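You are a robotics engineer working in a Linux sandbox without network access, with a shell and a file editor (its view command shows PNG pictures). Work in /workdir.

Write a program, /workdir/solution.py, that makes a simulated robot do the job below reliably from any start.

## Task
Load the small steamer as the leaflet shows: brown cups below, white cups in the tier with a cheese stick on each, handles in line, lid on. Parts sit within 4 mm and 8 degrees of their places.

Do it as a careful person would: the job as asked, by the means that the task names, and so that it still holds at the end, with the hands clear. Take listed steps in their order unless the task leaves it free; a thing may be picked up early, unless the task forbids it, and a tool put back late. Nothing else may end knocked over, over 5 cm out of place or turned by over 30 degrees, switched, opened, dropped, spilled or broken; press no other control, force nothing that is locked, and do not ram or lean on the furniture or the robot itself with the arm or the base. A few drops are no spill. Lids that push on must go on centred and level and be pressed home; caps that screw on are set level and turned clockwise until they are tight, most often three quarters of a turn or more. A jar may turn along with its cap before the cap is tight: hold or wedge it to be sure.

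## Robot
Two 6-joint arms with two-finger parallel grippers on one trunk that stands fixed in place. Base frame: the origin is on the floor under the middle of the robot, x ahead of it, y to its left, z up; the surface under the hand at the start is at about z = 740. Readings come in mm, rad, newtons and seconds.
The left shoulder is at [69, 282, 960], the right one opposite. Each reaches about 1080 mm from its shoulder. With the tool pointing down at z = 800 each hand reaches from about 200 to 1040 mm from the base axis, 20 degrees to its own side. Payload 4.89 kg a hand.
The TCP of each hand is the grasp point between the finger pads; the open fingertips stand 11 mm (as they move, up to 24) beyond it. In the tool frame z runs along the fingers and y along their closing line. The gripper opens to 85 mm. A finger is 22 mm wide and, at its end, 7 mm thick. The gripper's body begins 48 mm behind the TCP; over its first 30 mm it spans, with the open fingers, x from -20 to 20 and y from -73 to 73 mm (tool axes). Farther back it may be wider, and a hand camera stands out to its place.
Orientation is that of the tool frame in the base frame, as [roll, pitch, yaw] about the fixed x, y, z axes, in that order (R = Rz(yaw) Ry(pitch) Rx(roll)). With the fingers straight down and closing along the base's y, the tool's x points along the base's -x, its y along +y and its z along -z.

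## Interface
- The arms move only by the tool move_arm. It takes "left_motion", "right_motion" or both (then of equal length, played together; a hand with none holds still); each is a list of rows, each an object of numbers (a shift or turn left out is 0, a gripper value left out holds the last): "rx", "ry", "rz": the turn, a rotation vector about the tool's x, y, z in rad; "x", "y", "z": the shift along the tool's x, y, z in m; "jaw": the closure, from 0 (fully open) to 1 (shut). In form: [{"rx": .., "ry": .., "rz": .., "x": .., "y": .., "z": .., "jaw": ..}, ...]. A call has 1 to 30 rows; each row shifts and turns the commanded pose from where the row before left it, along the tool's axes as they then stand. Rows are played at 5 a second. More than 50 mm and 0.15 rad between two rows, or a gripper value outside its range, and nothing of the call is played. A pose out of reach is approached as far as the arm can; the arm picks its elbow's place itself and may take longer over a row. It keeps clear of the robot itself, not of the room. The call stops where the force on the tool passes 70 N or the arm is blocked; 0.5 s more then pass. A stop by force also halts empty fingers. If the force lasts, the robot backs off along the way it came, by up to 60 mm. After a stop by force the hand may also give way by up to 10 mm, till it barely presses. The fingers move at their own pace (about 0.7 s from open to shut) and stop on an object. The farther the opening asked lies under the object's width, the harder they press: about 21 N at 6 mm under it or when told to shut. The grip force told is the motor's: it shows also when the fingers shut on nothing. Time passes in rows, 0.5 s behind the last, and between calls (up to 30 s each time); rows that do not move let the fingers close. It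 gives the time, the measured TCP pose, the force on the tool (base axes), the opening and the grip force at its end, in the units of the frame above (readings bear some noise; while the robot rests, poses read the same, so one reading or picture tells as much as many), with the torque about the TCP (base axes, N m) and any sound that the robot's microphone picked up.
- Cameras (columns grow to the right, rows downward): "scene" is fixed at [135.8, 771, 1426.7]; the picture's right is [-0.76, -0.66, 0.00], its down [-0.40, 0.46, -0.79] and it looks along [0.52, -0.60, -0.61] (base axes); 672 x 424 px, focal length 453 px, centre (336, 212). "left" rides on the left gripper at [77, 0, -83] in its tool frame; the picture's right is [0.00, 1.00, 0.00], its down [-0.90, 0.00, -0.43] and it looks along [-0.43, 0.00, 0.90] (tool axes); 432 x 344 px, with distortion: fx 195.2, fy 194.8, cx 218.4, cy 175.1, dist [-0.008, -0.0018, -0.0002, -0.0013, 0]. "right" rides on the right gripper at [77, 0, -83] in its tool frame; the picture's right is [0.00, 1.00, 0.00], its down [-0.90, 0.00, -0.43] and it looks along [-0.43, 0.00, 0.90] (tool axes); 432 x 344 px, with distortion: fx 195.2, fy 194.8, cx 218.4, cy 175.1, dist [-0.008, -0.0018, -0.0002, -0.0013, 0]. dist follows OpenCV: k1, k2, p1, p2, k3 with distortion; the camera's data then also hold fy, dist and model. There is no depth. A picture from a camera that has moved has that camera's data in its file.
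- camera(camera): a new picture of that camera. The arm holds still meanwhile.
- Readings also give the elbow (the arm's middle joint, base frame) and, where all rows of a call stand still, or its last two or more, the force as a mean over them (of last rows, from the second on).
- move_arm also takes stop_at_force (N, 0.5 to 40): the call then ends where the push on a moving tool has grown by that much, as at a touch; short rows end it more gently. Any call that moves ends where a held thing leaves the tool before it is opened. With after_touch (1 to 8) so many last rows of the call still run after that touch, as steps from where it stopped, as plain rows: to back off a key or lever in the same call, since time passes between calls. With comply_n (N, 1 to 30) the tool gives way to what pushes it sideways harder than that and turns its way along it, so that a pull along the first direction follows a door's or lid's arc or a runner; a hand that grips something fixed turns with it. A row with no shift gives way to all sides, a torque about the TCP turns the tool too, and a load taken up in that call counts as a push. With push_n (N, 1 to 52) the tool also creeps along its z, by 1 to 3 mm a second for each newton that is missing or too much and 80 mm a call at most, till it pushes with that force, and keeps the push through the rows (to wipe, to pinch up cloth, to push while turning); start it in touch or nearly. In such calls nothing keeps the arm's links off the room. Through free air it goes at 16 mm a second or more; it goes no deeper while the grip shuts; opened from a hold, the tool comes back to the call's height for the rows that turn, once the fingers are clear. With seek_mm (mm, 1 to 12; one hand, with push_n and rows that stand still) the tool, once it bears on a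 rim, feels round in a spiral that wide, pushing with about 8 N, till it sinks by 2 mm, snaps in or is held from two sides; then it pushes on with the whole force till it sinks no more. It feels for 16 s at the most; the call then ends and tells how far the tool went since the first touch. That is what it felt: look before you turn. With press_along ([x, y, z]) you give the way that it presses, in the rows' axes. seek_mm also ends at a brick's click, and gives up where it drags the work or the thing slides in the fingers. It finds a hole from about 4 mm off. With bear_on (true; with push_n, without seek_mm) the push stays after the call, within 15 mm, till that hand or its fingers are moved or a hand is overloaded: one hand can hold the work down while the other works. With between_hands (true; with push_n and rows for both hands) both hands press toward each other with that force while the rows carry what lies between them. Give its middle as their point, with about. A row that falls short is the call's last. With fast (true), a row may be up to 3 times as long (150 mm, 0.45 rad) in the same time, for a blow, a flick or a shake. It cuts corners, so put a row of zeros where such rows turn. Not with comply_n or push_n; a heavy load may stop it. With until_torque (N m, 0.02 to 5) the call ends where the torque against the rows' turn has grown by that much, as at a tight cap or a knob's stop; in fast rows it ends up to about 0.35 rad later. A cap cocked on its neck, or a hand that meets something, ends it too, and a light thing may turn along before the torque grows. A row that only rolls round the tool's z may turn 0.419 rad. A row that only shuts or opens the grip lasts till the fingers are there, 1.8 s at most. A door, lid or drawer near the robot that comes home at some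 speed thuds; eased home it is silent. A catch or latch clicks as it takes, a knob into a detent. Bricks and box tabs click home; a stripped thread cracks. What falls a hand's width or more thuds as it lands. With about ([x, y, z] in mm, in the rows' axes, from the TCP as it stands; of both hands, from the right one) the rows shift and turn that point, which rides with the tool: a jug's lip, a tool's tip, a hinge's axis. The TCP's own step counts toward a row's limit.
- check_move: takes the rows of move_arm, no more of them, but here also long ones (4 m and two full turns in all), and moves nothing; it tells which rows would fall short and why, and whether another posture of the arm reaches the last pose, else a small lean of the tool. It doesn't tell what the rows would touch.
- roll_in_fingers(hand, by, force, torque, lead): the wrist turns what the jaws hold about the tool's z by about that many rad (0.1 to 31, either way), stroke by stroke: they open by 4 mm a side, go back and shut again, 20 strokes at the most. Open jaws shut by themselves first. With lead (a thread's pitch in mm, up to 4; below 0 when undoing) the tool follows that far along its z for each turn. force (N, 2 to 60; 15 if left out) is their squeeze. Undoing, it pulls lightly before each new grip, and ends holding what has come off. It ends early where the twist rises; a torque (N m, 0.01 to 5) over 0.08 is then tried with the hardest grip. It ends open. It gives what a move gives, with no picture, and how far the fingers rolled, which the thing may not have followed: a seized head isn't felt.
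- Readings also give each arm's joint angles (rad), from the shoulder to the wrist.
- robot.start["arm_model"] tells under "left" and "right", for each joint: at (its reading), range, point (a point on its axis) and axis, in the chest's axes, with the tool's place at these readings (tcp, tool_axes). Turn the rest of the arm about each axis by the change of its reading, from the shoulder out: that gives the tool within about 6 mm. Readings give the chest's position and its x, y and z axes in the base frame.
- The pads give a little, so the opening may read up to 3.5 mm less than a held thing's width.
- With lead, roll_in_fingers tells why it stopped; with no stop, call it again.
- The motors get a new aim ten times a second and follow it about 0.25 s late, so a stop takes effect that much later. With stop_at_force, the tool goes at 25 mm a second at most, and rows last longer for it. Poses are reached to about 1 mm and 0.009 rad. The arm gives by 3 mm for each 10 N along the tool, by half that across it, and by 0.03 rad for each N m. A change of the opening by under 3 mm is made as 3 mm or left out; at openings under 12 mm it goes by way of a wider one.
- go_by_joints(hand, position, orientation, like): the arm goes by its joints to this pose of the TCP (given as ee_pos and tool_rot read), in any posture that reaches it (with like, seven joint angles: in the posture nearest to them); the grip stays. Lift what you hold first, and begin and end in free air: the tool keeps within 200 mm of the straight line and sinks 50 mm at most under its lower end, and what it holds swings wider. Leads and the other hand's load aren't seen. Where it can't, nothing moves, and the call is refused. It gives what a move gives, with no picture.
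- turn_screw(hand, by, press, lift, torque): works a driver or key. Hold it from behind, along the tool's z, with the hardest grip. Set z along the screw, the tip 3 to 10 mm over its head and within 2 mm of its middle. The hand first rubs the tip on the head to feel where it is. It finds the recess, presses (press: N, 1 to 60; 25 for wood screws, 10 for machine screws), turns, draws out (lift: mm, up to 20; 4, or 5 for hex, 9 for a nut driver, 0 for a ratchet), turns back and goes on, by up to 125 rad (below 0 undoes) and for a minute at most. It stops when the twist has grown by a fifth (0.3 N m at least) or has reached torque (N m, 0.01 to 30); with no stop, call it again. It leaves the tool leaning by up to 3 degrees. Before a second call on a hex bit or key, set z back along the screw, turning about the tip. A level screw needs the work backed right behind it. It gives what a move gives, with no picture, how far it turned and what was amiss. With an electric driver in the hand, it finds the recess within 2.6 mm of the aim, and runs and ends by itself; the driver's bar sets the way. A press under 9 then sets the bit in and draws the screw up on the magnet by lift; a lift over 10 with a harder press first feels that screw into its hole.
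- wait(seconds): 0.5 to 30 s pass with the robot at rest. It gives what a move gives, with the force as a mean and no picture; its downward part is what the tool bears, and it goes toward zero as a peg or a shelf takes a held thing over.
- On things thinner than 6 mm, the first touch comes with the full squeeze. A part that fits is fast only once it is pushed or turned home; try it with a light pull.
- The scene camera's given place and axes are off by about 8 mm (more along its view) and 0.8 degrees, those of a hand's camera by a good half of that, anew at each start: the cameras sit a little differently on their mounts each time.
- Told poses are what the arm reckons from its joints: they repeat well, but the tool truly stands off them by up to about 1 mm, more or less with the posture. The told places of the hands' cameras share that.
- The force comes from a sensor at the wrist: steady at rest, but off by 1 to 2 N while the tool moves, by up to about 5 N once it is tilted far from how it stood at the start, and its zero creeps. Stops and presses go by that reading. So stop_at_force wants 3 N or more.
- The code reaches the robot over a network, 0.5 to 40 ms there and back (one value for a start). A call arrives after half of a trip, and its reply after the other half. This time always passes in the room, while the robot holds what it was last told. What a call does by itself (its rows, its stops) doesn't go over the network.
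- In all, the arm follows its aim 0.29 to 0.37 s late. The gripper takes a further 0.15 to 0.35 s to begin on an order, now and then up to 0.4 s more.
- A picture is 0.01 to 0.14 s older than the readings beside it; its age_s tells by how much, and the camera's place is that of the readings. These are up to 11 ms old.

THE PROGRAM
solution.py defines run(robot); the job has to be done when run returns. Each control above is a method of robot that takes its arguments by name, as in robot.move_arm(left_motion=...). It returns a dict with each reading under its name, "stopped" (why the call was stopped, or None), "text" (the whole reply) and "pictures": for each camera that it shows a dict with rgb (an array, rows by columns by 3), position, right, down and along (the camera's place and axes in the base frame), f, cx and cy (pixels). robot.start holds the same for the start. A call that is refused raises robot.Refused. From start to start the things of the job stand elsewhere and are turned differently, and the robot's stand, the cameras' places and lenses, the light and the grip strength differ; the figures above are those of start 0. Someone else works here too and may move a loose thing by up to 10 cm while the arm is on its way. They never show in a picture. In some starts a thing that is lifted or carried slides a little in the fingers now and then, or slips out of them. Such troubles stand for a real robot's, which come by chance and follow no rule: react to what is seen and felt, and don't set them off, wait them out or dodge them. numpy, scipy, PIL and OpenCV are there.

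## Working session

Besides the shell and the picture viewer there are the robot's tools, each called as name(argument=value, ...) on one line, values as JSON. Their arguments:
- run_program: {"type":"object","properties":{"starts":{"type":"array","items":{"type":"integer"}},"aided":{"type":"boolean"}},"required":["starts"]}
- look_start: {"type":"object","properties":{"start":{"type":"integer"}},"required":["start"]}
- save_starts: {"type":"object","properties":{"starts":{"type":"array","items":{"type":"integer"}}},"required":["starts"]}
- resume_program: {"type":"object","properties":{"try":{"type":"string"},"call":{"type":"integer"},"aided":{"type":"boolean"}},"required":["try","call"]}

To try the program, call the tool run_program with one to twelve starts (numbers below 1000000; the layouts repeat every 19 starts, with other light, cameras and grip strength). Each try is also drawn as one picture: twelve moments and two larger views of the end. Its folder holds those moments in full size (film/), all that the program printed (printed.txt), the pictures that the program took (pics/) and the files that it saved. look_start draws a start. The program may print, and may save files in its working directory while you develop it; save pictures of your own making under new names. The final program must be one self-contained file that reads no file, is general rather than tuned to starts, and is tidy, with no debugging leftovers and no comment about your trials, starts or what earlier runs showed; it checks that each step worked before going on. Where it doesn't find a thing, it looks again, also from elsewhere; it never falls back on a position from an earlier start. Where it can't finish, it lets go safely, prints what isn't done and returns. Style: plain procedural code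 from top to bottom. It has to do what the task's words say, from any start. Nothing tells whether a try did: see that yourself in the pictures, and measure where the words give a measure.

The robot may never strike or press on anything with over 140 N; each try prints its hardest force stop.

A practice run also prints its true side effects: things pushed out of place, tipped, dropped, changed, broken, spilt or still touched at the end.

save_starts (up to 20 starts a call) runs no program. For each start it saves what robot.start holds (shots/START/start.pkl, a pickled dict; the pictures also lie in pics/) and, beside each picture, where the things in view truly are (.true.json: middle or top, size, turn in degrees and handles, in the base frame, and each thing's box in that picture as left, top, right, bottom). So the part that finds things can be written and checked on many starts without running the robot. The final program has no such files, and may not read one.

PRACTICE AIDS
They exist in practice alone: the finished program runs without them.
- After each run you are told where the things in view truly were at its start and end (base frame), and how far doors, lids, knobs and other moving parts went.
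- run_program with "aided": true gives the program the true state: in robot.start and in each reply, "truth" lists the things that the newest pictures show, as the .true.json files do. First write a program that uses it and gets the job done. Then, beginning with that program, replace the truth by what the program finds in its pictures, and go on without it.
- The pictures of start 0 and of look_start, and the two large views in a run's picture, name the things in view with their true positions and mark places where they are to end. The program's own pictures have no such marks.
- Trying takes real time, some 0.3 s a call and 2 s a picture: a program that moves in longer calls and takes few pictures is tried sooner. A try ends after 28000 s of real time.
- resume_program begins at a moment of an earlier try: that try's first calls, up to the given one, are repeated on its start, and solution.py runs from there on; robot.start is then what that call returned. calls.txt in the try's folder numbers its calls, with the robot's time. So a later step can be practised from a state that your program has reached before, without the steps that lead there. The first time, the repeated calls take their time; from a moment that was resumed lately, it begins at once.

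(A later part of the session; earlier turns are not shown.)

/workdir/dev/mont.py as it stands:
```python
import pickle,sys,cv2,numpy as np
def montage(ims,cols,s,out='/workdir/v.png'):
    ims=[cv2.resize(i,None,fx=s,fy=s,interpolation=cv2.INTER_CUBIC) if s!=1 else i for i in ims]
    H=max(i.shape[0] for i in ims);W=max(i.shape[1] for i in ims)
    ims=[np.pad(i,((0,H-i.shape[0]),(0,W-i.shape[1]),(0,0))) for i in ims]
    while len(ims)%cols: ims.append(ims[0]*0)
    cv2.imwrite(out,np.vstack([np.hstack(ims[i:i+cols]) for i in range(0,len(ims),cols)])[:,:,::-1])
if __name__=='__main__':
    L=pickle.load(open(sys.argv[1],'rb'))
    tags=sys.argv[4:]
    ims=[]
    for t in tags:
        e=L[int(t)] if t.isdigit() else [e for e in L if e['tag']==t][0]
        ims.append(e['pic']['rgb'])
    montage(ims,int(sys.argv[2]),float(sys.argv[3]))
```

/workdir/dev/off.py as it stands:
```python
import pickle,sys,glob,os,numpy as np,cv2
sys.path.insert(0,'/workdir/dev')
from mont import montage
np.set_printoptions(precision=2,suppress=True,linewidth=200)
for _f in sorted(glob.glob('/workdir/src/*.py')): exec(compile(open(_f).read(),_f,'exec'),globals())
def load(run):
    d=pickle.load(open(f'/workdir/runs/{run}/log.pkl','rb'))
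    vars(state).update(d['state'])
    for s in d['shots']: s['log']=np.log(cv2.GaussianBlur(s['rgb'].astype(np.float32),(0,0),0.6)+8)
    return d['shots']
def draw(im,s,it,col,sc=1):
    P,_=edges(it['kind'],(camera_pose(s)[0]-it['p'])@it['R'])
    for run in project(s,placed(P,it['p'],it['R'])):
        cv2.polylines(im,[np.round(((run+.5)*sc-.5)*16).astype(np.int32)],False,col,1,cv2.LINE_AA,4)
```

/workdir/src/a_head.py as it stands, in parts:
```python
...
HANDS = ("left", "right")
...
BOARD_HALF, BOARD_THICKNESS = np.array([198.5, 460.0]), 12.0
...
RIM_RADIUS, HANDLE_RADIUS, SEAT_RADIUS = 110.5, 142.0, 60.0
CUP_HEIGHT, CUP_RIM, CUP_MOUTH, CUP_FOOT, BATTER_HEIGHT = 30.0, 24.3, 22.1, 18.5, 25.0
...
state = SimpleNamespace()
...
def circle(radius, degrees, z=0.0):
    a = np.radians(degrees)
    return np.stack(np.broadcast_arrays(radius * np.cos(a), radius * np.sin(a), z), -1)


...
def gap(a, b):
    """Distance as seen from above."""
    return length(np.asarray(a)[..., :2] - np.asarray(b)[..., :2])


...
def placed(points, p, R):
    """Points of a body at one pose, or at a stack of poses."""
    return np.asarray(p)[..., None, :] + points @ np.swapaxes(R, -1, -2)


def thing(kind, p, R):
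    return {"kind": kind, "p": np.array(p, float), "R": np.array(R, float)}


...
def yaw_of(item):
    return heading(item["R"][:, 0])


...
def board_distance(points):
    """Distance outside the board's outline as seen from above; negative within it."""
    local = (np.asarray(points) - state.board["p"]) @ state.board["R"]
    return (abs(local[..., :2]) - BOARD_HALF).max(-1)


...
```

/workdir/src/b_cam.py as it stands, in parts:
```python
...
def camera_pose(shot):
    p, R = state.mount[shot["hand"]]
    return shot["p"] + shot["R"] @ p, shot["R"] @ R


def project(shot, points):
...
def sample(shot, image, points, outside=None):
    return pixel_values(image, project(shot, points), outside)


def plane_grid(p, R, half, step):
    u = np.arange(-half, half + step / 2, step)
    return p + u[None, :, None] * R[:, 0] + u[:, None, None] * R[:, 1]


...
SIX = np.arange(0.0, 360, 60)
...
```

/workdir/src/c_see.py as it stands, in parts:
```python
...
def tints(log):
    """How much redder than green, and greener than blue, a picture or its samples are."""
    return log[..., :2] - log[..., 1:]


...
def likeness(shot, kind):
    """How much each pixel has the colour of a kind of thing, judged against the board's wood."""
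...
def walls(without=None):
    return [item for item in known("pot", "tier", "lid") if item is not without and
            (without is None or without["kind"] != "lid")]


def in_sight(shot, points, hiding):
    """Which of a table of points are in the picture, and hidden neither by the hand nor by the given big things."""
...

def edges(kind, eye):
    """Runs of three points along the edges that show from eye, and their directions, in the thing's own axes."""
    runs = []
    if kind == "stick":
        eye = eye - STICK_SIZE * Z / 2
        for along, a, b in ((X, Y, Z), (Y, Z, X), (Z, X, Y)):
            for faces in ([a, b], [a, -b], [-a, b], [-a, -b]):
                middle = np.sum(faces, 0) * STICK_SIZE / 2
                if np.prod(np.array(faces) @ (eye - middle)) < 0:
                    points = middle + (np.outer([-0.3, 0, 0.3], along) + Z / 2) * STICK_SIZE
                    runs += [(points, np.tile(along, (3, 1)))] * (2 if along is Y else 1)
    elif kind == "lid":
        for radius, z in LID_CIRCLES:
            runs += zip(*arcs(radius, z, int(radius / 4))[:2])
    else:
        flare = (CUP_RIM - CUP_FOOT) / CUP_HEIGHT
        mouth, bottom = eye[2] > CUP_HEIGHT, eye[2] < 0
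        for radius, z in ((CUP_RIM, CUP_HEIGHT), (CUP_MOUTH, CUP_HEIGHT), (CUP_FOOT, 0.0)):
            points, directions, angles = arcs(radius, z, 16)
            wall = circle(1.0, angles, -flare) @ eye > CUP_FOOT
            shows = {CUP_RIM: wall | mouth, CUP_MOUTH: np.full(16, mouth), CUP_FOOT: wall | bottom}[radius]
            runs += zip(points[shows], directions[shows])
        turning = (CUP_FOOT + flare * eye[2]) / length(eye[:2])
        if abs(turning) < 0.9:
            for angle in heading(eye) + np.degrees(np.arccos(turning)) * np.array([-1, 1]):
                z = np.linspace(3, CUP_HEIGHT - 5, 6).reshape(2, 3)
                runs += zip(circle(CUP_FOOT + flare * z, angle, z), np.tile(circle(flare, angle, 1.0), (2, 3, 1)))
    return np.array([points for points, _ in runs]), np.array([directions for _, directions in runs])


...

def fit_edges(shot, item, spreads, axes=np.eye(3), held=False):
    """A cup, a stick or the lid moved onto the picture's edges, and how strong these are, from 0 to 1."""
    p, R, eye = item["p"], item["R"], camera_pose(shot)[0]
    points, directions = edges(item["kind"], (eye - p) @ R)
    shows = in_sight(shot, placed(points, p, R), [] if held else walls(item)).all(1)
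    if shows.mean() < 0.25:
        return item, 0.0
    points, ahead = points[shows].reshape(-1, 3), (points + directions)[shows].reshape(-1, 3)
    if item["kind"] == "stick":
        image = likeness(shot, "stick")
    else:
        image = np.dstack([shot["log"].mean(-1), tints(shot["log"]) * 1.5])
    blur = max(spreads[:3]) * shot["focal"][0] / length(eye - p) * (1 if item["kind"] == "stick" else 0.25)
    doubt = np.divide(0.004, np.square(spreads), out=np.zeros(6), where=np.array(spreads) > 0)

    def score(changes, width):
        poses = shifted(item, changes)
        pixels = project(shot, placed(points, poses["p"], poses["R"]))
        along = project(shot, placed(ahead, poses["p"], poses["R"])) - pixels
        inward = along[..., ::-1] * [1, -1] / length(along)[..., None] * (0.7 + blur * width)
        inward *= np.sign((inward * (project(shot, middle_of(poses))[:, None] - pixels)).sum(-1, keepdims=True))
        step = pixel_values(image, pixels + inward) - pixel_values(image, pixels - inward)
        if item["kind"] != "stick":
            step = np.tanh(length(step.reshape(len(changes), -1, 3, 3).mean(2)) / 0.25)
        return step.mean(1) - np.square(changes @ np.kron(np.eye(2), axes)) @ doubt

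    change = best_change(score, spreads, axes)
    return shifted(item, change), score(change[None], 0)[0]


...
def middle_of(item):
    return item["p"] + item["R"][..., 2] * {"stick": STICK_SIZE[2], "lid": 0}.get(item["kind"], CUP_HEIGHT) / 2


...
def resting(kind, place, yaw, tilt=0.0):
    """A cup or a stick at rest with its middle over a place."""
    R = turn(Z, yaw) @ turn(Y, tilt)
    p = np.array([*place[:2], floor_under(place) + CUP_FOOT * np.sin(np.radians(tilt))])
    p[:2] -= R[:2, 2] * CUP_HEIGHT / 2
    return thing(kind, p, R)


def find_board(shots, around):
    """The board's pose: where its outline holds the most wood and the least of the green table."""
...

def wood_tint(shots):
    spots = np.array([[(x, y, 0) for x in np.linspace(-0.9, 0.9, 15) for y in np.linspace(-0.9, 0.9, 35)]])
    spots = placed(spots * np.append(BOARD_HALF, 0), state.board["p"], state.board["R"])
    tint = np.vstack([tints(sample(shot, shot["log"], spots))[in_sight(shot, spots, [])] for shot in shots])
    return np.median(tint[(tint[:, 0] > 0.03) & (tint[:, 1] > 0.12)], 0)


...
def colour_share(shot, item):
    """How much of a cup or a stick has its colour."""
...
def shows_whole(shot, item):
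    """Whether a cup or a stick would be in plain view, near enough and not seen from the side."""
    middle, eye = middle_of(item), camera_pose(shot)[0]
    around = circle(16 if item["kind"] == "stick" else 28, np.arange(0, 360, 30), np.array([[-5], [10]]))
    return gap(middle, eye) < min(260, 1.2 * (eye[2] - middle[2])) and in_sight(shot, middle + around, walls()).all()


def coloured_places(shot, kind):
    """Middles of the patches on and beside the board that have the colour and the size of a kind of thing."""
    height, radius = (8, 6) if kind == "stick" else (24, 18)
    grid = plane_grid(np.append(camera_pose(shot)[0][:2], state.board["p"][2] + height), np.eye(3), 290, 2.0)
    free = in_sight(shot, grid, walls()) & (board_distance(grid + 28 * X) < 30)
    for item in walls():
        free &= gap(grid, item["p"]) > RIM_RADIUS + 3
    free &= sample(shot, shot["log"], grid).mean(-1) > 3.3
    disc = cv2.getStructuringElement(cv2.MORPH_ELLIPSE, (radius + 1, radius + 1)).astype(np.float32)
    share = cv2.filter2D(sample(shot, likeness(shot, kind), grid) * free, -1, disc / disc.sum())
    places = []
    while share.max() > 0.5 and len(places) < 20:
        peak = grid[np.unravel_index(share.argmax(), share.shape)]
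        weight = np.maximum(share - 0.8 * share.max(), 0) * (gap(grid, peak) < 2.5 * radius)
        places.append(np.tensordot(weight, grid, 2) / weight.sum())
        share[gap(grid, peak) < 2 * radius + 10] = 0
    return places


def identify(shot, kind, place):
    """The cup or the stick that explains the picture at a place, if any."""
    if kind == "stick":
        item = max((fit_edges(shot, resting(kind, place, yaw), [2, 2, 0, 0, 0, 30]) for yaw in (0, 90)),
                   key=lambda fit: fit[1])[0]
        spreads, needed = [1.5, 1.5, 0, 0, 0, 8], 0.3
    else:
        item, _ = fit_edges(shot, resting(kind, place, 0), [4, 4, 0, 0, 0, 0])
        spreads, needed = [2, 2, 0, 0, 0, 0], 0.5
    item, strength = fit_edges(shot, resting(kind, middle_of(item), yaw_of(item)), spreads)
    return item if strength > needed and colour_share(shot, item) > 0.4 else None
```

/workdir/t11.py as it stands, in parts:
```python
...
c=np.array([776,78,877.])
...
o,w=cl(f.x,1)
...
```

View /workdir/v.png

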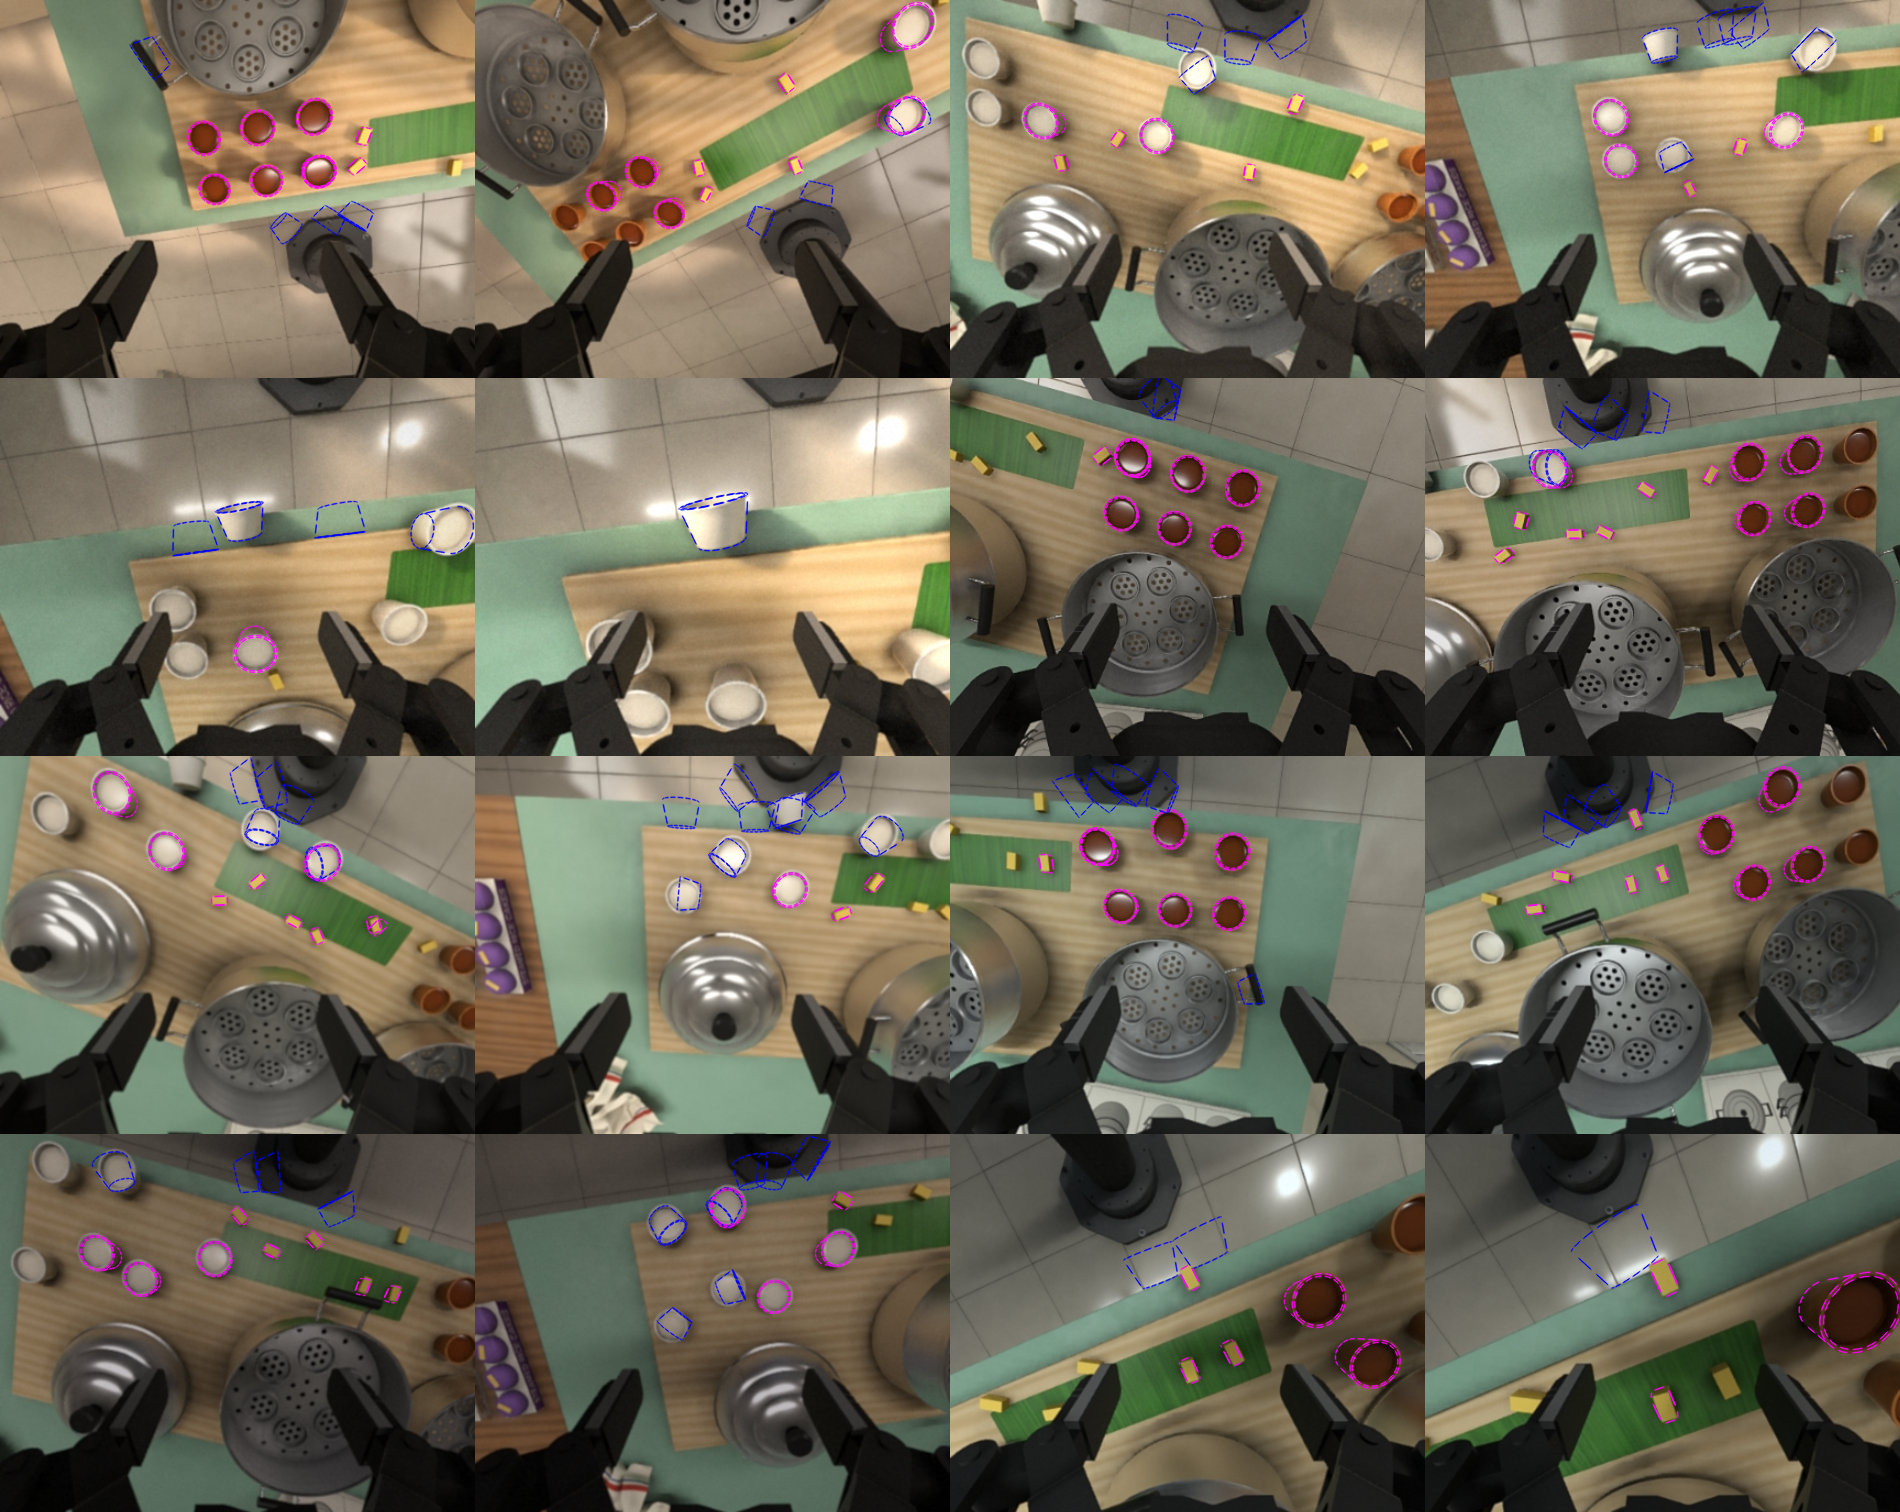

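```bash
cd /workdir && python - <<'E'
s=open('src/c_see.py').read()
s=s.replace('''def edges(kind, eye):''','''def edges(kind, eye, inner=True):''')
s=s.replace("np.full(16, mouth), CUP_FOOT","np.full(16, mouth and inner), CUP_FOOT")
s=s.replace('''def fit_edges(shot, item, spreads, axes=np.eye(3), held=False):
    """A cup, a stick or the lid moved onto the picture's edges, and how strong these are, from 0 to 1."""
    p, R, eye = item["p"], item["R"], camera_pose(shot)[0]
    points, directions = edges(item["kind"], (eye - p) @ R)
''','''def fit_edges(shot, item, spreads, by_colour=False, axes=np.eye(3), held=False):
    """A cup, a stick or the lid moved onto the picture's edges, and how strong these are, from 0 to 1.

    By colour, only steps from the thing's own colour to another count as edges.
    """
    p, R, eye = item["p"], item["R"], camera_pose(shot)[0]
    by_colour = by_colour or item["kind"] == "stick"
    points, directions = edges(item["kind"], (eye - p) @ R, not by_colour)
''')
s=s.replace('''    if item["kind"] == "stick":
        image = likeness(shot, "stick")
''','''    if by_colour:
        image = likeness(shot, item["kind"])
''')
s=s.replace('''(1 if item["kind"] == "stick" else 0.25)''','''(1 if by_colour else 0.25)''')
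s=s.replace('''* (0.7 + blur * width)''','''* (0.7 + 0.6 * by_colour + blur * width)''')
s=s.replace('''        if item["kind"] != "stick":
            step =''','''        if not by_colour:
            step =''')
s=s.replace('''def wood_tint(shots):''','''def table_margin(shots):
    """How far the green table goes on in front of the board."""
    margins = np.arange(6.0, 90, 1.5)
    strip = np.stack(np.broadcast_arrays(-BOARD_HALF[0] - margins[:, None], np.linspace(-1, 1, 60) * BOARD_HALF[1],
                                         -BOARD_THICKNESS), -1)
    strip = placed(strip, state.board["p"], state.board["R"])
    red = np.hstack([np.where(in_sight(shot, strip, []), tints(sample(shot, shot["log"], strip))[..., 0], np.nan)
                     for shot in shots])
    red = np.nanmedian(red, 1)
    return margins[np.argmax(red[2:] - red[:-2]) + 1]


def wood_tint(shots):''')
old=s[s.index("def coloured_places"):]
new='''def coloured_places(shot, kind):
    """Middles of the patches on and beside the board that have the colour and the size of a kind of thing."""
    height, radius = (8, 6) if kind == "stick" else (22, 15)
    eye = camera_pose(shot)[0]
    grid = plane_grid(np.append(eye[:2], state.board["p"][2] + height), np.eye(3), 290, 2.0)
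    free = in_sight(shot, grid, walls()) & (board_distance(grid + 25 * state.board["R"][:, 0]) < 35)
    for item in walls():
        free &= gap(grid, item["p"]) > RIM_RADIUS + 3
    if kind == "white cup":
        behind = eye + (grid - eye) * (eye[2] - state.table) / (eye[2] - grid[..., 2:])
        free &= (behind - state.board["p"]) @ state.board["R"][:, 0] > 3 - BOARD_HALF[0] - state.margin
        light = sample(shot, shot["log"], grid).mean(-1)
        free &= light > np.median(light[free]) - 1 if free.any() else False
    disc = cv2.getStructuringElement(cv2.MORPH_ELLIPSE, (radius + 1, radius + 1)).astype(np.float32)
    share = cv2.filter2D(sample(shot, likeness(shot, kind), grid) * free, -1, disc / disc.sum())
    places = []
    while share.max() > 0.45 and len(places) < 20:
        peak = grid[np.unravel_index(share.argmax(), share.shape)]
        weight = np.maximum(share - 0.8 * share.max(), 0) * (gap(grid, peak) < 2.5 * radius)
        places.append(np.tensordot(weight, grid, 2) / weight.sum())
        share[gap(grid, places[-1]) < 2 * radius + 10] = 0
    return places


def identify(shot, kind, place):
    """The cup or the stick that explains the picture at a place, if any."""
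    if kind == "stick":
        item = max((fit_edges(shot, resting(kind, place, yaw), [2, 2, 0, 0, 0, 30]) for yaw in (0, 90)),
                   key=lambda fit: fit[1])[0]
        spreads, needed = [1.5, 1.5, 0, 0, 0, 8], 0.3
    else:
        item, _ = fit_edges(shot, resting(kind, place, 0), [5, 5, 0, 0, 0, 0], True)
        spreads, needed = [2, 2, 0, 0, 0, 0], 0.0
    item, strength = fit_edges(shot, resting(kind, middle_of(item), yaw_of(item)), spreads, True)
    return item if strength > needed and colour_share(shot, item) > 0.4 else None
'''
s=s.replace(old,new)
open('src/c_see.py','w').write(s)
E
cat > t9.py <<'E'
exec(open('/workdir/dev/off.py').read())
import time
ims=[]
f2=lambda v:'(%.1f,%.1f)'%tuple(v[:2])
for run in ('008_start6','008_start8','008_start5','008_start10','008_start3'):
  S=load(run)
  V=S[14:18]
  t=time.time();state.board=find_board(S[:2]+V,state.board['p']);state.margin=table_margin(V);print(run,state.board['p'],state.margin)
  T=[t for s in S for t in s['truth'] if 'batter' in t['name'] or 'stick' in t['name']]
  for s in S[14:]:
    im=cv2.resize(s['rgb'],None,fx=1.1,fy=1.1);o=[];t=time.time()
    for k in ('white cup',):
      for pl in coloured_places(s,k):
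        if not shows_whole(s,resting(k,pl,0)): continue
        it,sc=fit_edges(s,resting(k,pl,0),[5,5,0,0,0,0],True)
        f=[fit_edges(s,resting(k,pl,y,81),[6,6,0,0,0,15],True) for y in range(0,360,45)]
        ly,lsc=max(f,key=lambda a:a[1])
        it2,sc2=fit_edges(s,it,[1.5,1.5,0,0,0,0]);ly2,lsc2=fit_edges(s,ly,[1.5,1.5,0,0,0,4])
        tr=min(T,key=lambda t:gap(t['centre'],middle_of(it)))
        near=gap(middle_of(it),tr['centre'])<20
        o.append('\n     %s up %.2f %.2f col %.2f ly %.2f %.2f col %.2f'%((tr['name'][:5]+str(tr['tilt'])) if near else f2(pl),sc,sc2,colour_share(s,it),lsc,lsc2,colour_share(s,ly))+((f2(middle_of(it)-tr['centre'])+f2(middle_of(it2)-tr['centre']) if tr['tilt']<20 else f2(middle_of(ly)-tr['centre'])+f2(middle_of(ly2)-tr['centre'])) if near else ''))
        draw(im,s,it if sc+sc2>lsc+lsc2 else ly,(255,0,255),1.1)
    print(' ',s['id'],round(time.time()-t,1),' '.join(o))
    ims.append(im)
montage(ims[:16],4,1)
E
python t9.py
```

```text
008_start6 [810.94 -18.52 752.  ] 36.0
  14 2.5 
     brown0 up 0.31 0.73 col 0.43 ly 0.34 0.46 col 0.40(-1.9,-4.2)(-2.5,-1.2) 
     (606.5,232.9) up 0.05 0.31 col 0.74 ly 0.21 0.40 col 0.73 
     (626.5,453.7) up 0.06 0.19 col 0.51 ly 0.11 0.17 col 0.50 
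     (605.3,356.4) up 0.05 0.22 col 0.75 ly 0.20 0.34 col 0.71 
     (606.0,289.8) up 0.08 0.29 col 0.69 ly 0.18 0.39 col 0.64 
     (605.2,409.2) up 0.04 0.23 col 0.72 ly 0.19 0.36 col 0.67 
     (606.4,165.9) up 0.03 0.21 col 0.65 ly 0.21 0.35 col 0.63 
     (606.4,114.2) up 0.03 0.22 col 0.60 ly 0.20 0.34 col 0.63 
     (680.8,453.0) up 0.12 0.19 col 0.40 ly 0.16 0.29 col 0.45
  15 2.3 
     white0 up 0.26 0.63 col 1.00 ly 0.33 0.42 col 1.00(2.3,2.7)(2.6,4.1) 
     (605.2,222.0) up 0.08 0.22 col 0.79 ly 0.21 0.36 col 0.74 
     (606.4,50.5) up 0.09 0.25 col 0.68 ly 0.26 0.37 col 0.67 
     (605.3,290.6) up 0.04 0.21 col 0.75 ly 0.20 0.38 col 0.70 
     (606.8,-27.7) up 0.06 0.16 col 0.66 ly 0.23 0.34 col 0.66 
     (605.7,149.8) up 0.05 0.23 col 0.68 ly 0.21 0.37 col 0.65 
     (607.4,-84.7) up 0.06 0.23 col 0.66 ly 0.17 0.33 col 0.56 
     (606.2,99.0) up 0.07 0.24 col 0.62 ly 0.21 0.34 col 0.58
  16 2.8 
     white0 up 0.37 0.58 col 1.00 ly 0.51 0.46 col 1.00(-0.0,1.5)(-0.4,4.3) 
     white0 up 0.64 0.63 col 1.00 ly 0.43 0.36 col 1.00(0.0,1.4)(-0.9,3.7) 
     white0 up 0.44 0.68 col 1.00 ly 0.35 0.52 col 1.00(3.2,1.6)(3.7,1.5) 
     (603.4,-247.7) up 0.06 0.17 col 0.82 ly 0.28 0.41 col 0.76 
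     (603.1,-192.6) up 0.05 0.24 col 0.79 ly 0.24 0.40 col 0.73 
     (602.8,-84.5) up 0.05 0.19 col 0.76 ly 0.21 0.36 col 0.71 
     (602.6,-31.4) up 0.04 0.18 col 0.72 ly 0.26 0.39 col 0.69 
     (604.5,-301.9) up 0.06 0.27 col 0.78 ly 0.33 0.48 col 0.68 
     (602.2,54.4) up 0.04 0.19 col 0.67 ly 0.21 0.42 col 0.62 
     (602.3,100.9) up 0.02 0.18 col 0.69 ly 0.19 0.40 col 0.64
  17 3.2 
     white0 up 0.35 0.59 col 1.00 ly 0.38 0.46 col 0.99(-0.6,1.8)(2.4,2.8) 
     (729.4,-427.1) up 0.34 0.55 col 1.00 ly 0.38 0.39 col 1.00 
     white0 up 0.35 0.46 col 1.00 ly 0.33 0.26 col 1.00(-1.0,1.3)(-0.5,0.7) 
     white0 up 0.65 0.55 col 1.00 ly 0.56 0.49 col 1.00(-0.2,0.6)(-0.4,0.7) 
     white0 up 0.32 0.58 col 1.00 ly 0.32 0.47 col 1.00(1.8,1.2)(3.2,0.1) 
     (604.2,-405.0) up 0.10 0.16 col 0.82 ly 0.23 0.35 col 0.78 
     (603.7,-334.8) up 0.08 0.28 col 0.78 ly 0.30 0.45 col 0.79 
     (604.2,-454.1) up 0.07 0.16 col 0.80 ly 0.27 0.37 col 0.71 
     (603.2,-269.1) up 0.07 0.19 col 0.79 ly 0.30 0.40 col 0.73 
     (602.9,-208.6) up 0.04 0.17 col 0.79 ly 0.25 0.37 col 0.73 
     (629.6,-488.9) up 0.12 0.15 col 0.36 ly 0.17 0.22 col 0.47
  18 2.0 
     white0 up 0.43 0.51 col 1.00 ly 0.45 0.37 col 1.00(-0.4,0.7)(-1.3,0.3) 
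     white81 up 0.17 0.35 col 1.00 ly 0.46 0.65 col 0.87(10.8,16.7)(13.0,16.2) 
     (591.4,-280.4) up 0.07 0.20 col 0.64 ly 0.40 0.70 col 0.63 
     (590.6,-219.6) up 0.03 0.12 col 0.70 ly 0.23 0.61 col 0.59 
     (592.0,-430.2) up 0.03 0.15 col 0.67 ly 0.31 0.63 col 0.57 
     (590.8,-177.2) up 0.02 0.13 col 0.55 ly 0.12 0.59 col 0.58 
     (591.2,-385.7) up 0.06 0.21 col 0.66 ly 0.30 0.65 col 0.50
  19 1.1 
     white81 up 0.12 0.27 col 1.00 ly 0.31 0.45 col 0.93(10.3,14.4)(11.9,15.6) 
     (590.5,-236.7) up 0.02 0.09 col 0.73 ly 0.16 0.36 col 0.61 
     (591.5,-286.3) up 0.05 0.15 col 0.72 ly 0.30 0.49 col 0.61 
     (591.9,-424.7) up 0.01 0.12 col 0.68 ly 0.32 0.41 col 0.53
  20 0.6 
     (725.9,-429.2) up 0.26 0.54 col 1.00 ly 0.46 0.41 col 1.00 
     white0 up 0.33 0.61 col 1.00 ly 0.44 0.45 col 1.00(3.4,0.4)(4.4,0.9)
008_start8 [710.08  78.39 752.  ] 34.5
  14 1.3 
     brown0 up 0.20 0.74 col 0.41 ly 0.31 0.46 col 0.42(-4.9,-4.6)(-3.2,-1.6) 
     brown0 up -0.00 0.31 col 0.37 ly 0.28 0.75 col 0.41(14.5,-7.4)(11.7,-8.1) 
     brown0 up 0.18 0.65 col 0.32 ly 0.28 0.66 col 0.33(-4.8,-6.7)(-2.2,-3.9) 
     (506.8,322.0) up 0.01 0.29 col 0.60 ly 0.16 0.39 col 0.57 
     (505.3,215.8) up 0.02 0.22 col 0.67 ly 0.17 0.32 col 0.63
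  15 1.1 
     white0 up 0.30 0.69 col 1.00 ly 0.33 0.56 col 1.00(0.3,-0.6)(0.9,2.2) 
     (506.5,94.2) up 0.03 0.17 col 0.59 ly 0.19 0.31 col 0.67 
     (505.4,-6.8) up 0.03 0.31 col 0.78 ly 0.28 0.42 col 0.69 
     (507.5,155.1) up 0.04 0.23 col 0.64 ly 0.17 0.31 col 0.59
  16 1.8 
     white0 up 0.25 0.54 col 1.00 ly 0.47 0.40 col 1.00(4.7,0.2)(6.0,1.9) 
     white0 up 0.49 0.60 col 1.00 ly 0.37 0.44 col 1.00(1.6,2.9)(2.5,3.7) 
     white0 up 0.38 0.60 col 1.00 ly 0.27 0.42 col 0.99(3.9,-0.1)(3.0,-0.1) 
     white0 up 0.47 0.61 col 1.00 ly 0.36 0.63 col 0.99(0.7,-0.3)(1.0,-0.4) 
     (504.7,-95.8) up 0.04 0.24 col 0.74 ly 0.29 0.39 col 0.66 
     (504.1,-141.3) up 0.06 0.21 col 0.68 ly 0.36 0.43 col 0.65 
     (504.5,-4.6) up 0.03 0.23 col 0.55 ly 0.25 0.44 col 0.99
  17 3.5 
     (610.8,-315.3) up 0.34 0.44 col 1.00 ly 0.34 0.27 col 1.00 
     white0 up 0.36 0.50 col 1.00 ly 0.29 0.29 col 1.00(2.1,0.1)(2.5,-1.0) 
     white0 up 0.52 0.56 col 1.00 ly 0.39 0.42 col 0.99(0.4,-1.0)(0.7,-0.6) 
     white0 up 0.28 0.58 col 1.00 ly 0.33 0.49 col 1.00(-1.3,0.8)(-0.9,-1.1) 
     (507.9,-364.6) up 0.08 0.13 col 0.87 ly 0.26 0.33 col 0.83 
     (505.0,-305.2) up 0.09 0.15 col 0.80 ly 0.24 0.36 col 0.79 
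     (504.8,-227.6) up 0.06 0.21 col 0.71 ly 0.27 0.42 col 0.76 
     white81 up 0.12 0.51 col 0.94 ly 0.30 0.52 col 0.90(8.3,-1.9)(9.0,-1.6) 
     (552.1,-393.6) up 0.13 0.15 col 0.65 ly 0.23 0.23 col 0.68 
     (608.6,-394.1) up 0.11 0.16 col 0.64 ly 0.20 0.24 col 0.68 
     (507.5,-406.0) up 0.04 0.07 col 0.68 ly 0.11 0.15 col 0.72 
     (652.7,-394.4) up 0.13 0.16 col 0.52 ly 0.17 0.27 col 0.55 
     (503.0,-96.8) up 0.00 0.15 col 0.57 ly 0.26 0.39 col 0.53
  18 0.3 
     (705.5,-392.3) up 0.09 0.11 col 0.70 ly 0.14 0.16 col 0.70
008_start5 [709.43 -21.56 752.  ] 36.0
  14 0.6 
     brown0 up 0.19 0.70 col 0.34 ly 0.29 0.39 col 0.45(-5.8,-3.9)(-3.2,-0.9) 
     brown0 up 0.17 0.28 col 0.37 ly 0.25 0.30 col 0.27(-16.4,-3.2)(-12.7,-1.0)
  15 0.3 
     (505.9,-25.5) up 0.05 0.20 col 0.55 ly 0.16 0.29 col 0.49
  16 1.4 
     (634.3,-350.4) up 0.32 0.60 col 1.00 ly 0.52 0.47 col 1.00 
     white0 up 0.27 0.51 col 1.00 ly 0.35 0.45 col 1.00(5.7,-4.2)(4.5,-1.0) 
     white0 up 0.40 0.60 col 1.00 ly 0.46 0.52 col 1.00(4.2,2.4)(5.2,3.3) 
     white0 up 0.34 0.54 col 1.00 ly 0.31 0.31 col 1.00(1.8,-2.0)(4.1,0.7) 
     (508.2,-272.1) up 0.05 0.20 col 0.63 ly 0.19 0.31 col 0.56
  17 2.3 
     (675.3,-439.8) up 0.35 0.49 col 1.00 ly 0.40 0.41 col 0.98 
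     white0 up 0.55 0.66 col 1.00 ly 0.36 0.51 col 0.99(5.1,-1.4)(4.3,-1.8) 
     (629.9,-345.9) up 0.28 0.39 col 1.00 ly 0.29 0.26 col 1.00 
     white0 up 0.49 0.65 col 1.00 ly 0.38 0.48 col 1.00(3.0,-1.8)(2.6,-1.5) 
     white0 up 0.51 0.51 col 1.00 ly 0.39 0.45 col 0.99(-0.3,-1.6)(0.4,-1.4) 
     white0 up 0.42 0.59 col 1.00 ly 0.52 0.58 col 1.00(-2.9,0.0)(-1.6,-2.2) 
     (591.2,-488.0) up 0.07 0.17 col 0.41 ly 0.24 0.28 col 0.52 
     (506.7,-290.3) up 0.02 0.26 col 0.55 ly 0.26 0.40 col 1.00 
     (515.8,-477.1) up 0.02 0.12 col 0.55 ly 0.13 0.23 col 0.45
  18 0.6 
     (495.0,-14.5) up 0.01 0.14 col 0.65 ly 0.17 0.49 col 0.54 
     (494.8,62.7) up 0.12 0.25 col 0.64 ly 0.28 0.33 col 0.60
  19 0.1 
  20 0.1 
008_start10 [861.03  77.93 752.  ] 36.0
  14 0.8 
     brown0 up 0.22 0.72 col 0.34 ly 0.30 0.41 col 0.44(-4.8,-5.5)(-3.1,-2.7) 
     brown0 up 0.23 0.76 col 0.24 ly 0.30 0.70 col 0.26(4.6,0.7)(1.5,1.5) 
     (657.9,321.3) up 0.01 0.19 col 0.48 ly 0.21 0.31 col 0.56
  15 0.3 
     (656.8,69.7) up 0.06 0.18 col 0.63 ly 0.23 0.32 col 0.68
  16 1.9 
     white0 up 0.34 0.65 col 1.00 ly 0.49 0.49 col 1.00(-0.6,0.3)(-0.4,1.6) 
     (781.0,-251.2) up 0.38 0.66 col 1.00 ly 0.49 0.53 col 1.00 
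     white0 up 0.49 0.72 col 1.00 ly 0.41 0.49 col 1.00(-0.6,1.8)(0.0,3.4) 
     white0 up 0.57 0.71 col 1.00 ly 0.46 0.55 col 1.00(-0.8,0.9)(1.5,2.1) 
     (652.8,-164.6) up 0.08 0.16 col 0.72 ly 0.47 0.51 col 0.62 
     (653.1,-68.3) up 0.06 0.15 col 0.64 ly 0.31 0.53 col 0.61 
     (652.9,36.5) up 0.06 0.18 col 0.56 ly 0.26 0.57 col 0.48
  17 3.3 
     white0 up 0.45 0.74 col 1.00 ly 0.36 0.53 col 0.99(0.2,2.0)(0.5,2.6) 
     (780.6,-328.1) up 0.44 0.63 col 1.00 ly 0.39 0.35 col 1.00 
     white0 up 0.35 0.70 col 1.00 ly 0.34 0.51 col 1.00(1.4,0.4)(2.6,-0.1) 
     (782.2,-245.6) up 0.41 0.58 col 1.00 ly 0.32 0.27 col 1.00 
     white0 up 0.50 0.74 col 1.00 ly 0.42 0.54 col 1.00(0.6,-0.5)(2.3,-0.7) 
     white0 up 0.58 0.68 col 1.00 ly 0.43 0.52 col 1.00(0.3,-0.3)(2.2,-0.6) 
     (654.8,-312.0) up 0.09 0.16 col 0.74 ly 0.28 0.42 col 0.70 
     (656.0,-227.7) up 0.12 0.17 col 0.78 ly 0.28 0.40 col 0.69 
     (657.7,-371.4) up 0.11 0.14 col 0.76 ly 0.27 0.38 col 0.69 
     (737.5,-391.8) up 0.13 0.18 col 0.54 ly 0.22 0.28 col 0.59 
     (655.1,-179.4) up 0.03 0.15 col 0.63 ly 0.35 0.40 col 0.60 
     (655.5,-269.8) up 0.05 0.19 col 0.64 ly 0.22 0.40 col 0.62 
     (691.9,-399.1) up 0.05 0.20 col 0.45 ly 0.13 0.31 col 0.63
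  18 1.6 
     (772.9,-246.3) up 0.39 0.67 col 1.00 ly 0.52 0.53 col 1.00 
     white0 up 0.31 0.63 col 1.00 ly 0.41 0.48 col 1.00(-1.4,1.6)(-0.6,1.2) 
     white0 up 0.41 0.70 col 1.00 ly 0.52 0.51 col 1.00(-1.0,1.3)(-0.7,1.2) 
     (848.0,-383.9) up 0.11 0.13 col 0.46 ly 0.15 0.13 col 0.48 
     (918.1,-391.5) up 0.08 0.13 col 0.48 ly 0.12 0.17 col 0.47 
     (967.5,-392.7) up 0.06 0.12 col 0.42 ly 0.09 0.17 col 0.40
008_start3 [710.54 -20.1  752.  ] 34.5
  14 1.0 
     brown0 up 0.25 0.76 col 0.61 ly 0.33 0.52 col 0.62(-1.4,-4.1)(-0.8,-1.4) 
     (508.1,218.6) up 0.11 0.34 col 0.73 ly 0.22 0.39 col 0.68 
     brown0 up 0.13 0.45 col 0.42 ly 0.22 0.70 col 0.25(-7.8,-7.0)(-5.5,-4.4) 
     (592.4,450.6) up 0.10 0.20 col 0.47 ly 0.13 0.28 col 0.49
  15 1.1 
     white0 up 0.39 0.69 col 1.00 ly 0.41 0.55 col 1.00(0.7,-0.3)(2.2,2.2) 
     (505.7,-20.4) up 0.09 0.19 col 0.79 ly 0.29 0.32 col 0.83 
     (506.1,36.8) up 0.14 0.40 col 0.73 ly 0.31 0.41 col 0.71 
     (502.0,-62.3) up 0.08 0.21 col 0.67 ly 0.24 0.32 col 0.73
  16 2.5 
     (627.5,-350.2) up 0.37 0.62 col 1.00 ly 0.46 0.47 col 1.00 
     white0 up 0.32 0.59 col 1.00 ly 0.36 0.48 col 0.97(1.1,2.5)(-0.3,4.9) 
     white0 up 0.76 0.66 col 1.00 ly 0.48 0.46 col 1.00(-0.0,1.7)(0.4,2.3) 
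     white0 up 0.64 0.69 col 1.00 ly 0.42 0.54 col 1.00(2.4,0.1)(3.6,0.1) 
     (506.5,-39.9) up 0.05 0.17 col 0.79 ly 0.18 0.34 col 0.74 
     (505.8,-295.7) up 0.01 0.17 col 0.65 ly 0.16 0.30 col 0.66 
     (506.0,-240.9) up 0.08 0.17 col 0.71 ly 0.17 0.33 col 0.53 
     (506.0,-172.6) up 0.07 0.18 col 0.58 ly 0.17 0.27 col 0.58 
     (506.9,10.4) up 0.04 0.19 col 0.66 ly 0.14 0.32 col 0.59 
     (505.7,-128.1) up 0.08 0.20 col 0.54 ly 0.25 0.38 col 0.95
  17 3.3 
     white0 up 0.57 0.66 col 1.00 ly 0.37 0.46 col 0.98(0.2,3.1)(1.9,2.2) 
     (627.9,-427.7) up 0.46 0.53 col 1.00 ly 0.35 0.31 col 1.00 
     (630.5,-346.6) up 0.40 0.46 col 1.00 ly 0.29 0.24 col 1.00 
     white0 up 0.60 0.67 col 1.00 ly 0.37 0.52 col 0.98(2.3,0.5)(2.8,1.1) 
     white0 up 0.68 0.58 col 0.99 ly 0.50 0.48 col 0.99(0.6,-1.6)(0.5,-1.6) 
     (507.0,-398.0) up 0.09 0.18 col 0.78 ly 0.20 0.26 col 0.79 
     (587.8,-488.4) up 0.16 0.15 col 0.57 ly 0.21 0.23 col 0.66 
     (515.4,-477.2) up 0.01 0.08 col 0.62 ly 0.14 0.26 col 0.71 
     (506.2,-287.8) up 0.03 0.16 col 0.64 ly 0.15 0.28 col 0.64 
     (641.9,-491.1) up 0.15 0.16 col 0.50 ly 0.18 0.25 col 0.57 
     (499.7,-438.7) up 0.11 0.18 col 0.81 ly 0.18 0.25 col 0.71 
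     (506.2,-215.9) up 0.04 0.18 col 0.76 ly 0.34 0.52 col 0.99 
     (506.4,-134.2) up 0.02 0.18 col 0.56 ly 0.12 0.30 col 0.57
  18 0.8 
     (708.4,-488.1) up 0.09 0.12 col 0.57 ly 0.13 0.15 col 0.58 
     (656.1,-487.7) up 0.07 0.11 col 0.48 ly 0.11 0.16 col 0.49 
     (760.8,-487.2) up 0.06 0.12 col 0.52 ly 0.11 0.15 col 0.48
```

```bash
cd /workdir && cat > t9.py <<'E'
exec(open('/workdir/dev/off.py').read())
ims=[];A=[];B=[]
for run in ('008_start6','008_start8','008_start5','008_start10','008_start3'):
  S=load(run); n=0
  for h in HANDS:
    wh=[];tb=[];lf=[]
    for s in S[14:]:
      if s['hand']!=h: continue
      F=np.dstack([tints(s['log'])-state.wood[h],s['log'].mean(-1)])
      b=state.board['p']
      g=lambda P:sample(s,F,P[None])[0][in_sight(s,P[None],walls())[0]]
      ys=np.linspace(-450,450,60)
      wl=np.median(g(b+np.array([(x,y,0) for x in (-185,-80,-60) for y in ys]))[:,2]) if in_sight(s,(b+np.array([(-80,y,0) for y in ys]))[None],walls()).any() else 0
      tb.append(g(b+np.array([(-215,y,-12) for y in ys]))-[0,0,wl]);lf.append(g(b+np.array([(-140,y/3,0) for y in ys]))-[0,0,wl])
      for t in s['truth']:
        if 'white' in t['name'] and shows_whole(s,resting('white cup',t['centre'],0)):
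          wh.append(g(np.array(t['centre'])+circle(10,SIX,10))-[0,0,wl])
          if t['tilt']<20 and n<6 and h=='right':
            n+=1;it=resting('white cup',t['centre'],0);c=project(s,middle_of(it)[None])[0].round().astype(int)
            for L,src in ((A,s['rgb']),):
              im=cv2.resize(src,None,fx=5,fy=5,interpolation=cv2.INTER_CUBIC);im0=im.copy();draw(im,s,it,(255,0,255),5)
              cut=lambda im:np.pad(im,((150,150),(150,150),(0,0)))[c[1]*5+10:c[1]*5+290,c[0]*5+10:c[0]*5+290]
              L.append(cut(im if n%2 else im0))
    pc=lambda a:np.percentile(np.vstack(a),[10,50,90],axis=0).T.ravel().round(2) if a else ''
    print(run[9:],h,state.wood[h],'W',pc(wh),'T',pc(tb),'L',np.median(np.vstack(lf),0))
  while len(A)%6:A.append(A[0]*0)
montage(A,6,1)
E
python t9.py
```

```text
6 left [0.22 0.34] W [-0.15 -0.14 -0.13 -0.21 -0.21 -0.2   0.38  0.41  0.42] T [-0.32 -0.31 -0.28 -0.14 -0.12 -0.1  -0.02  0.06  0.11] L [-0.46  0.16 -0.24]
6 right [0.17 0.29] W [-0.14 -0.11 -0.09 -0.21 -0.17 -0.15  0.09  0.34  0.39] T [-0.31 -0.3  -0.14 -0.15 -0.1  -0.07 -0.31 -0.02  0.15] L [-0.58  0.49 -0.55]
8 left [0.15 0.26] W [-0.1  -0.1  -0.09 -0.18 -0.17 -0.17  0.33  0.35  0.38] T [-0.35 -0.32 -0.17 -0.15 -0.13 -0.11 -0.17 -0.06  0.09] L [-0.35  0.08 -0.22]
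8 right [0.16 0.28] W [-0.12 -0.1  -0.09 -0.21 -0.17 -0.16  0.32  0.41  0.49] T [-0.33 -0.3  -0.09 -0.17 -0.14 -0.12 -0.18 -0.03  0.26] L [-0.51  0.36 -0.57]
5 left [0.11 0.26] W  T [-0.35 -0.34 -0.3  -0.14 -0.13 -0.12 -0.14  0.06  0.3 ] L [-0.38  0.21 -0.21]
5 right [0.16 0.26] W [-0.1  -0.09 -0.09 -0.19 -0.17 -0.17  0.27  0.3   0.41] T [-0.35 -0.33 -0.16 -0.17 -0.13 -0.12 -0.17 -0.1   0.04] L [-0.44  0.29 -0.47]
10 left [0.13 0.21] W  T [-0.35 -0.34 -0.32 -0.14 -0.13 -0.12 -0.33 -0.03  0.03] L [-0.35  0.05 -0.13]
10 right [0.12 0.21] W [-0.11 -0.09 -0.09 -0.21 -0.17 -0.16  0.21  0.35  0.5 ] T [-0.34 -0.32 -0.27 -0.15 -0.13 -0.12 -0.12 -0.04  0.09] L [-0.57  0.38 -0.58]
3 left [0.13 0.2 ] W [-0.11 -0.1  -0.09 -0.18 -0.16 -0.15  0.46  0.48  0.5 ] T [-0.34 -0.31 -0.19 -0.13 -0.11 -0.08 -0.44 -0.04  0.13] L [-0.36  0.05 -0.11]
3 right [0.12 0.21] W [-0.12 -0.09 -0.08 -0.19 -0.16 -0.14  0.29  0.36  0.46] T [-0.32 -0.29 -0.16 -0.13 -0.1  -0.08 -0.18 -0.03  0.09] L [-0.54  0.36 -0.64]
```

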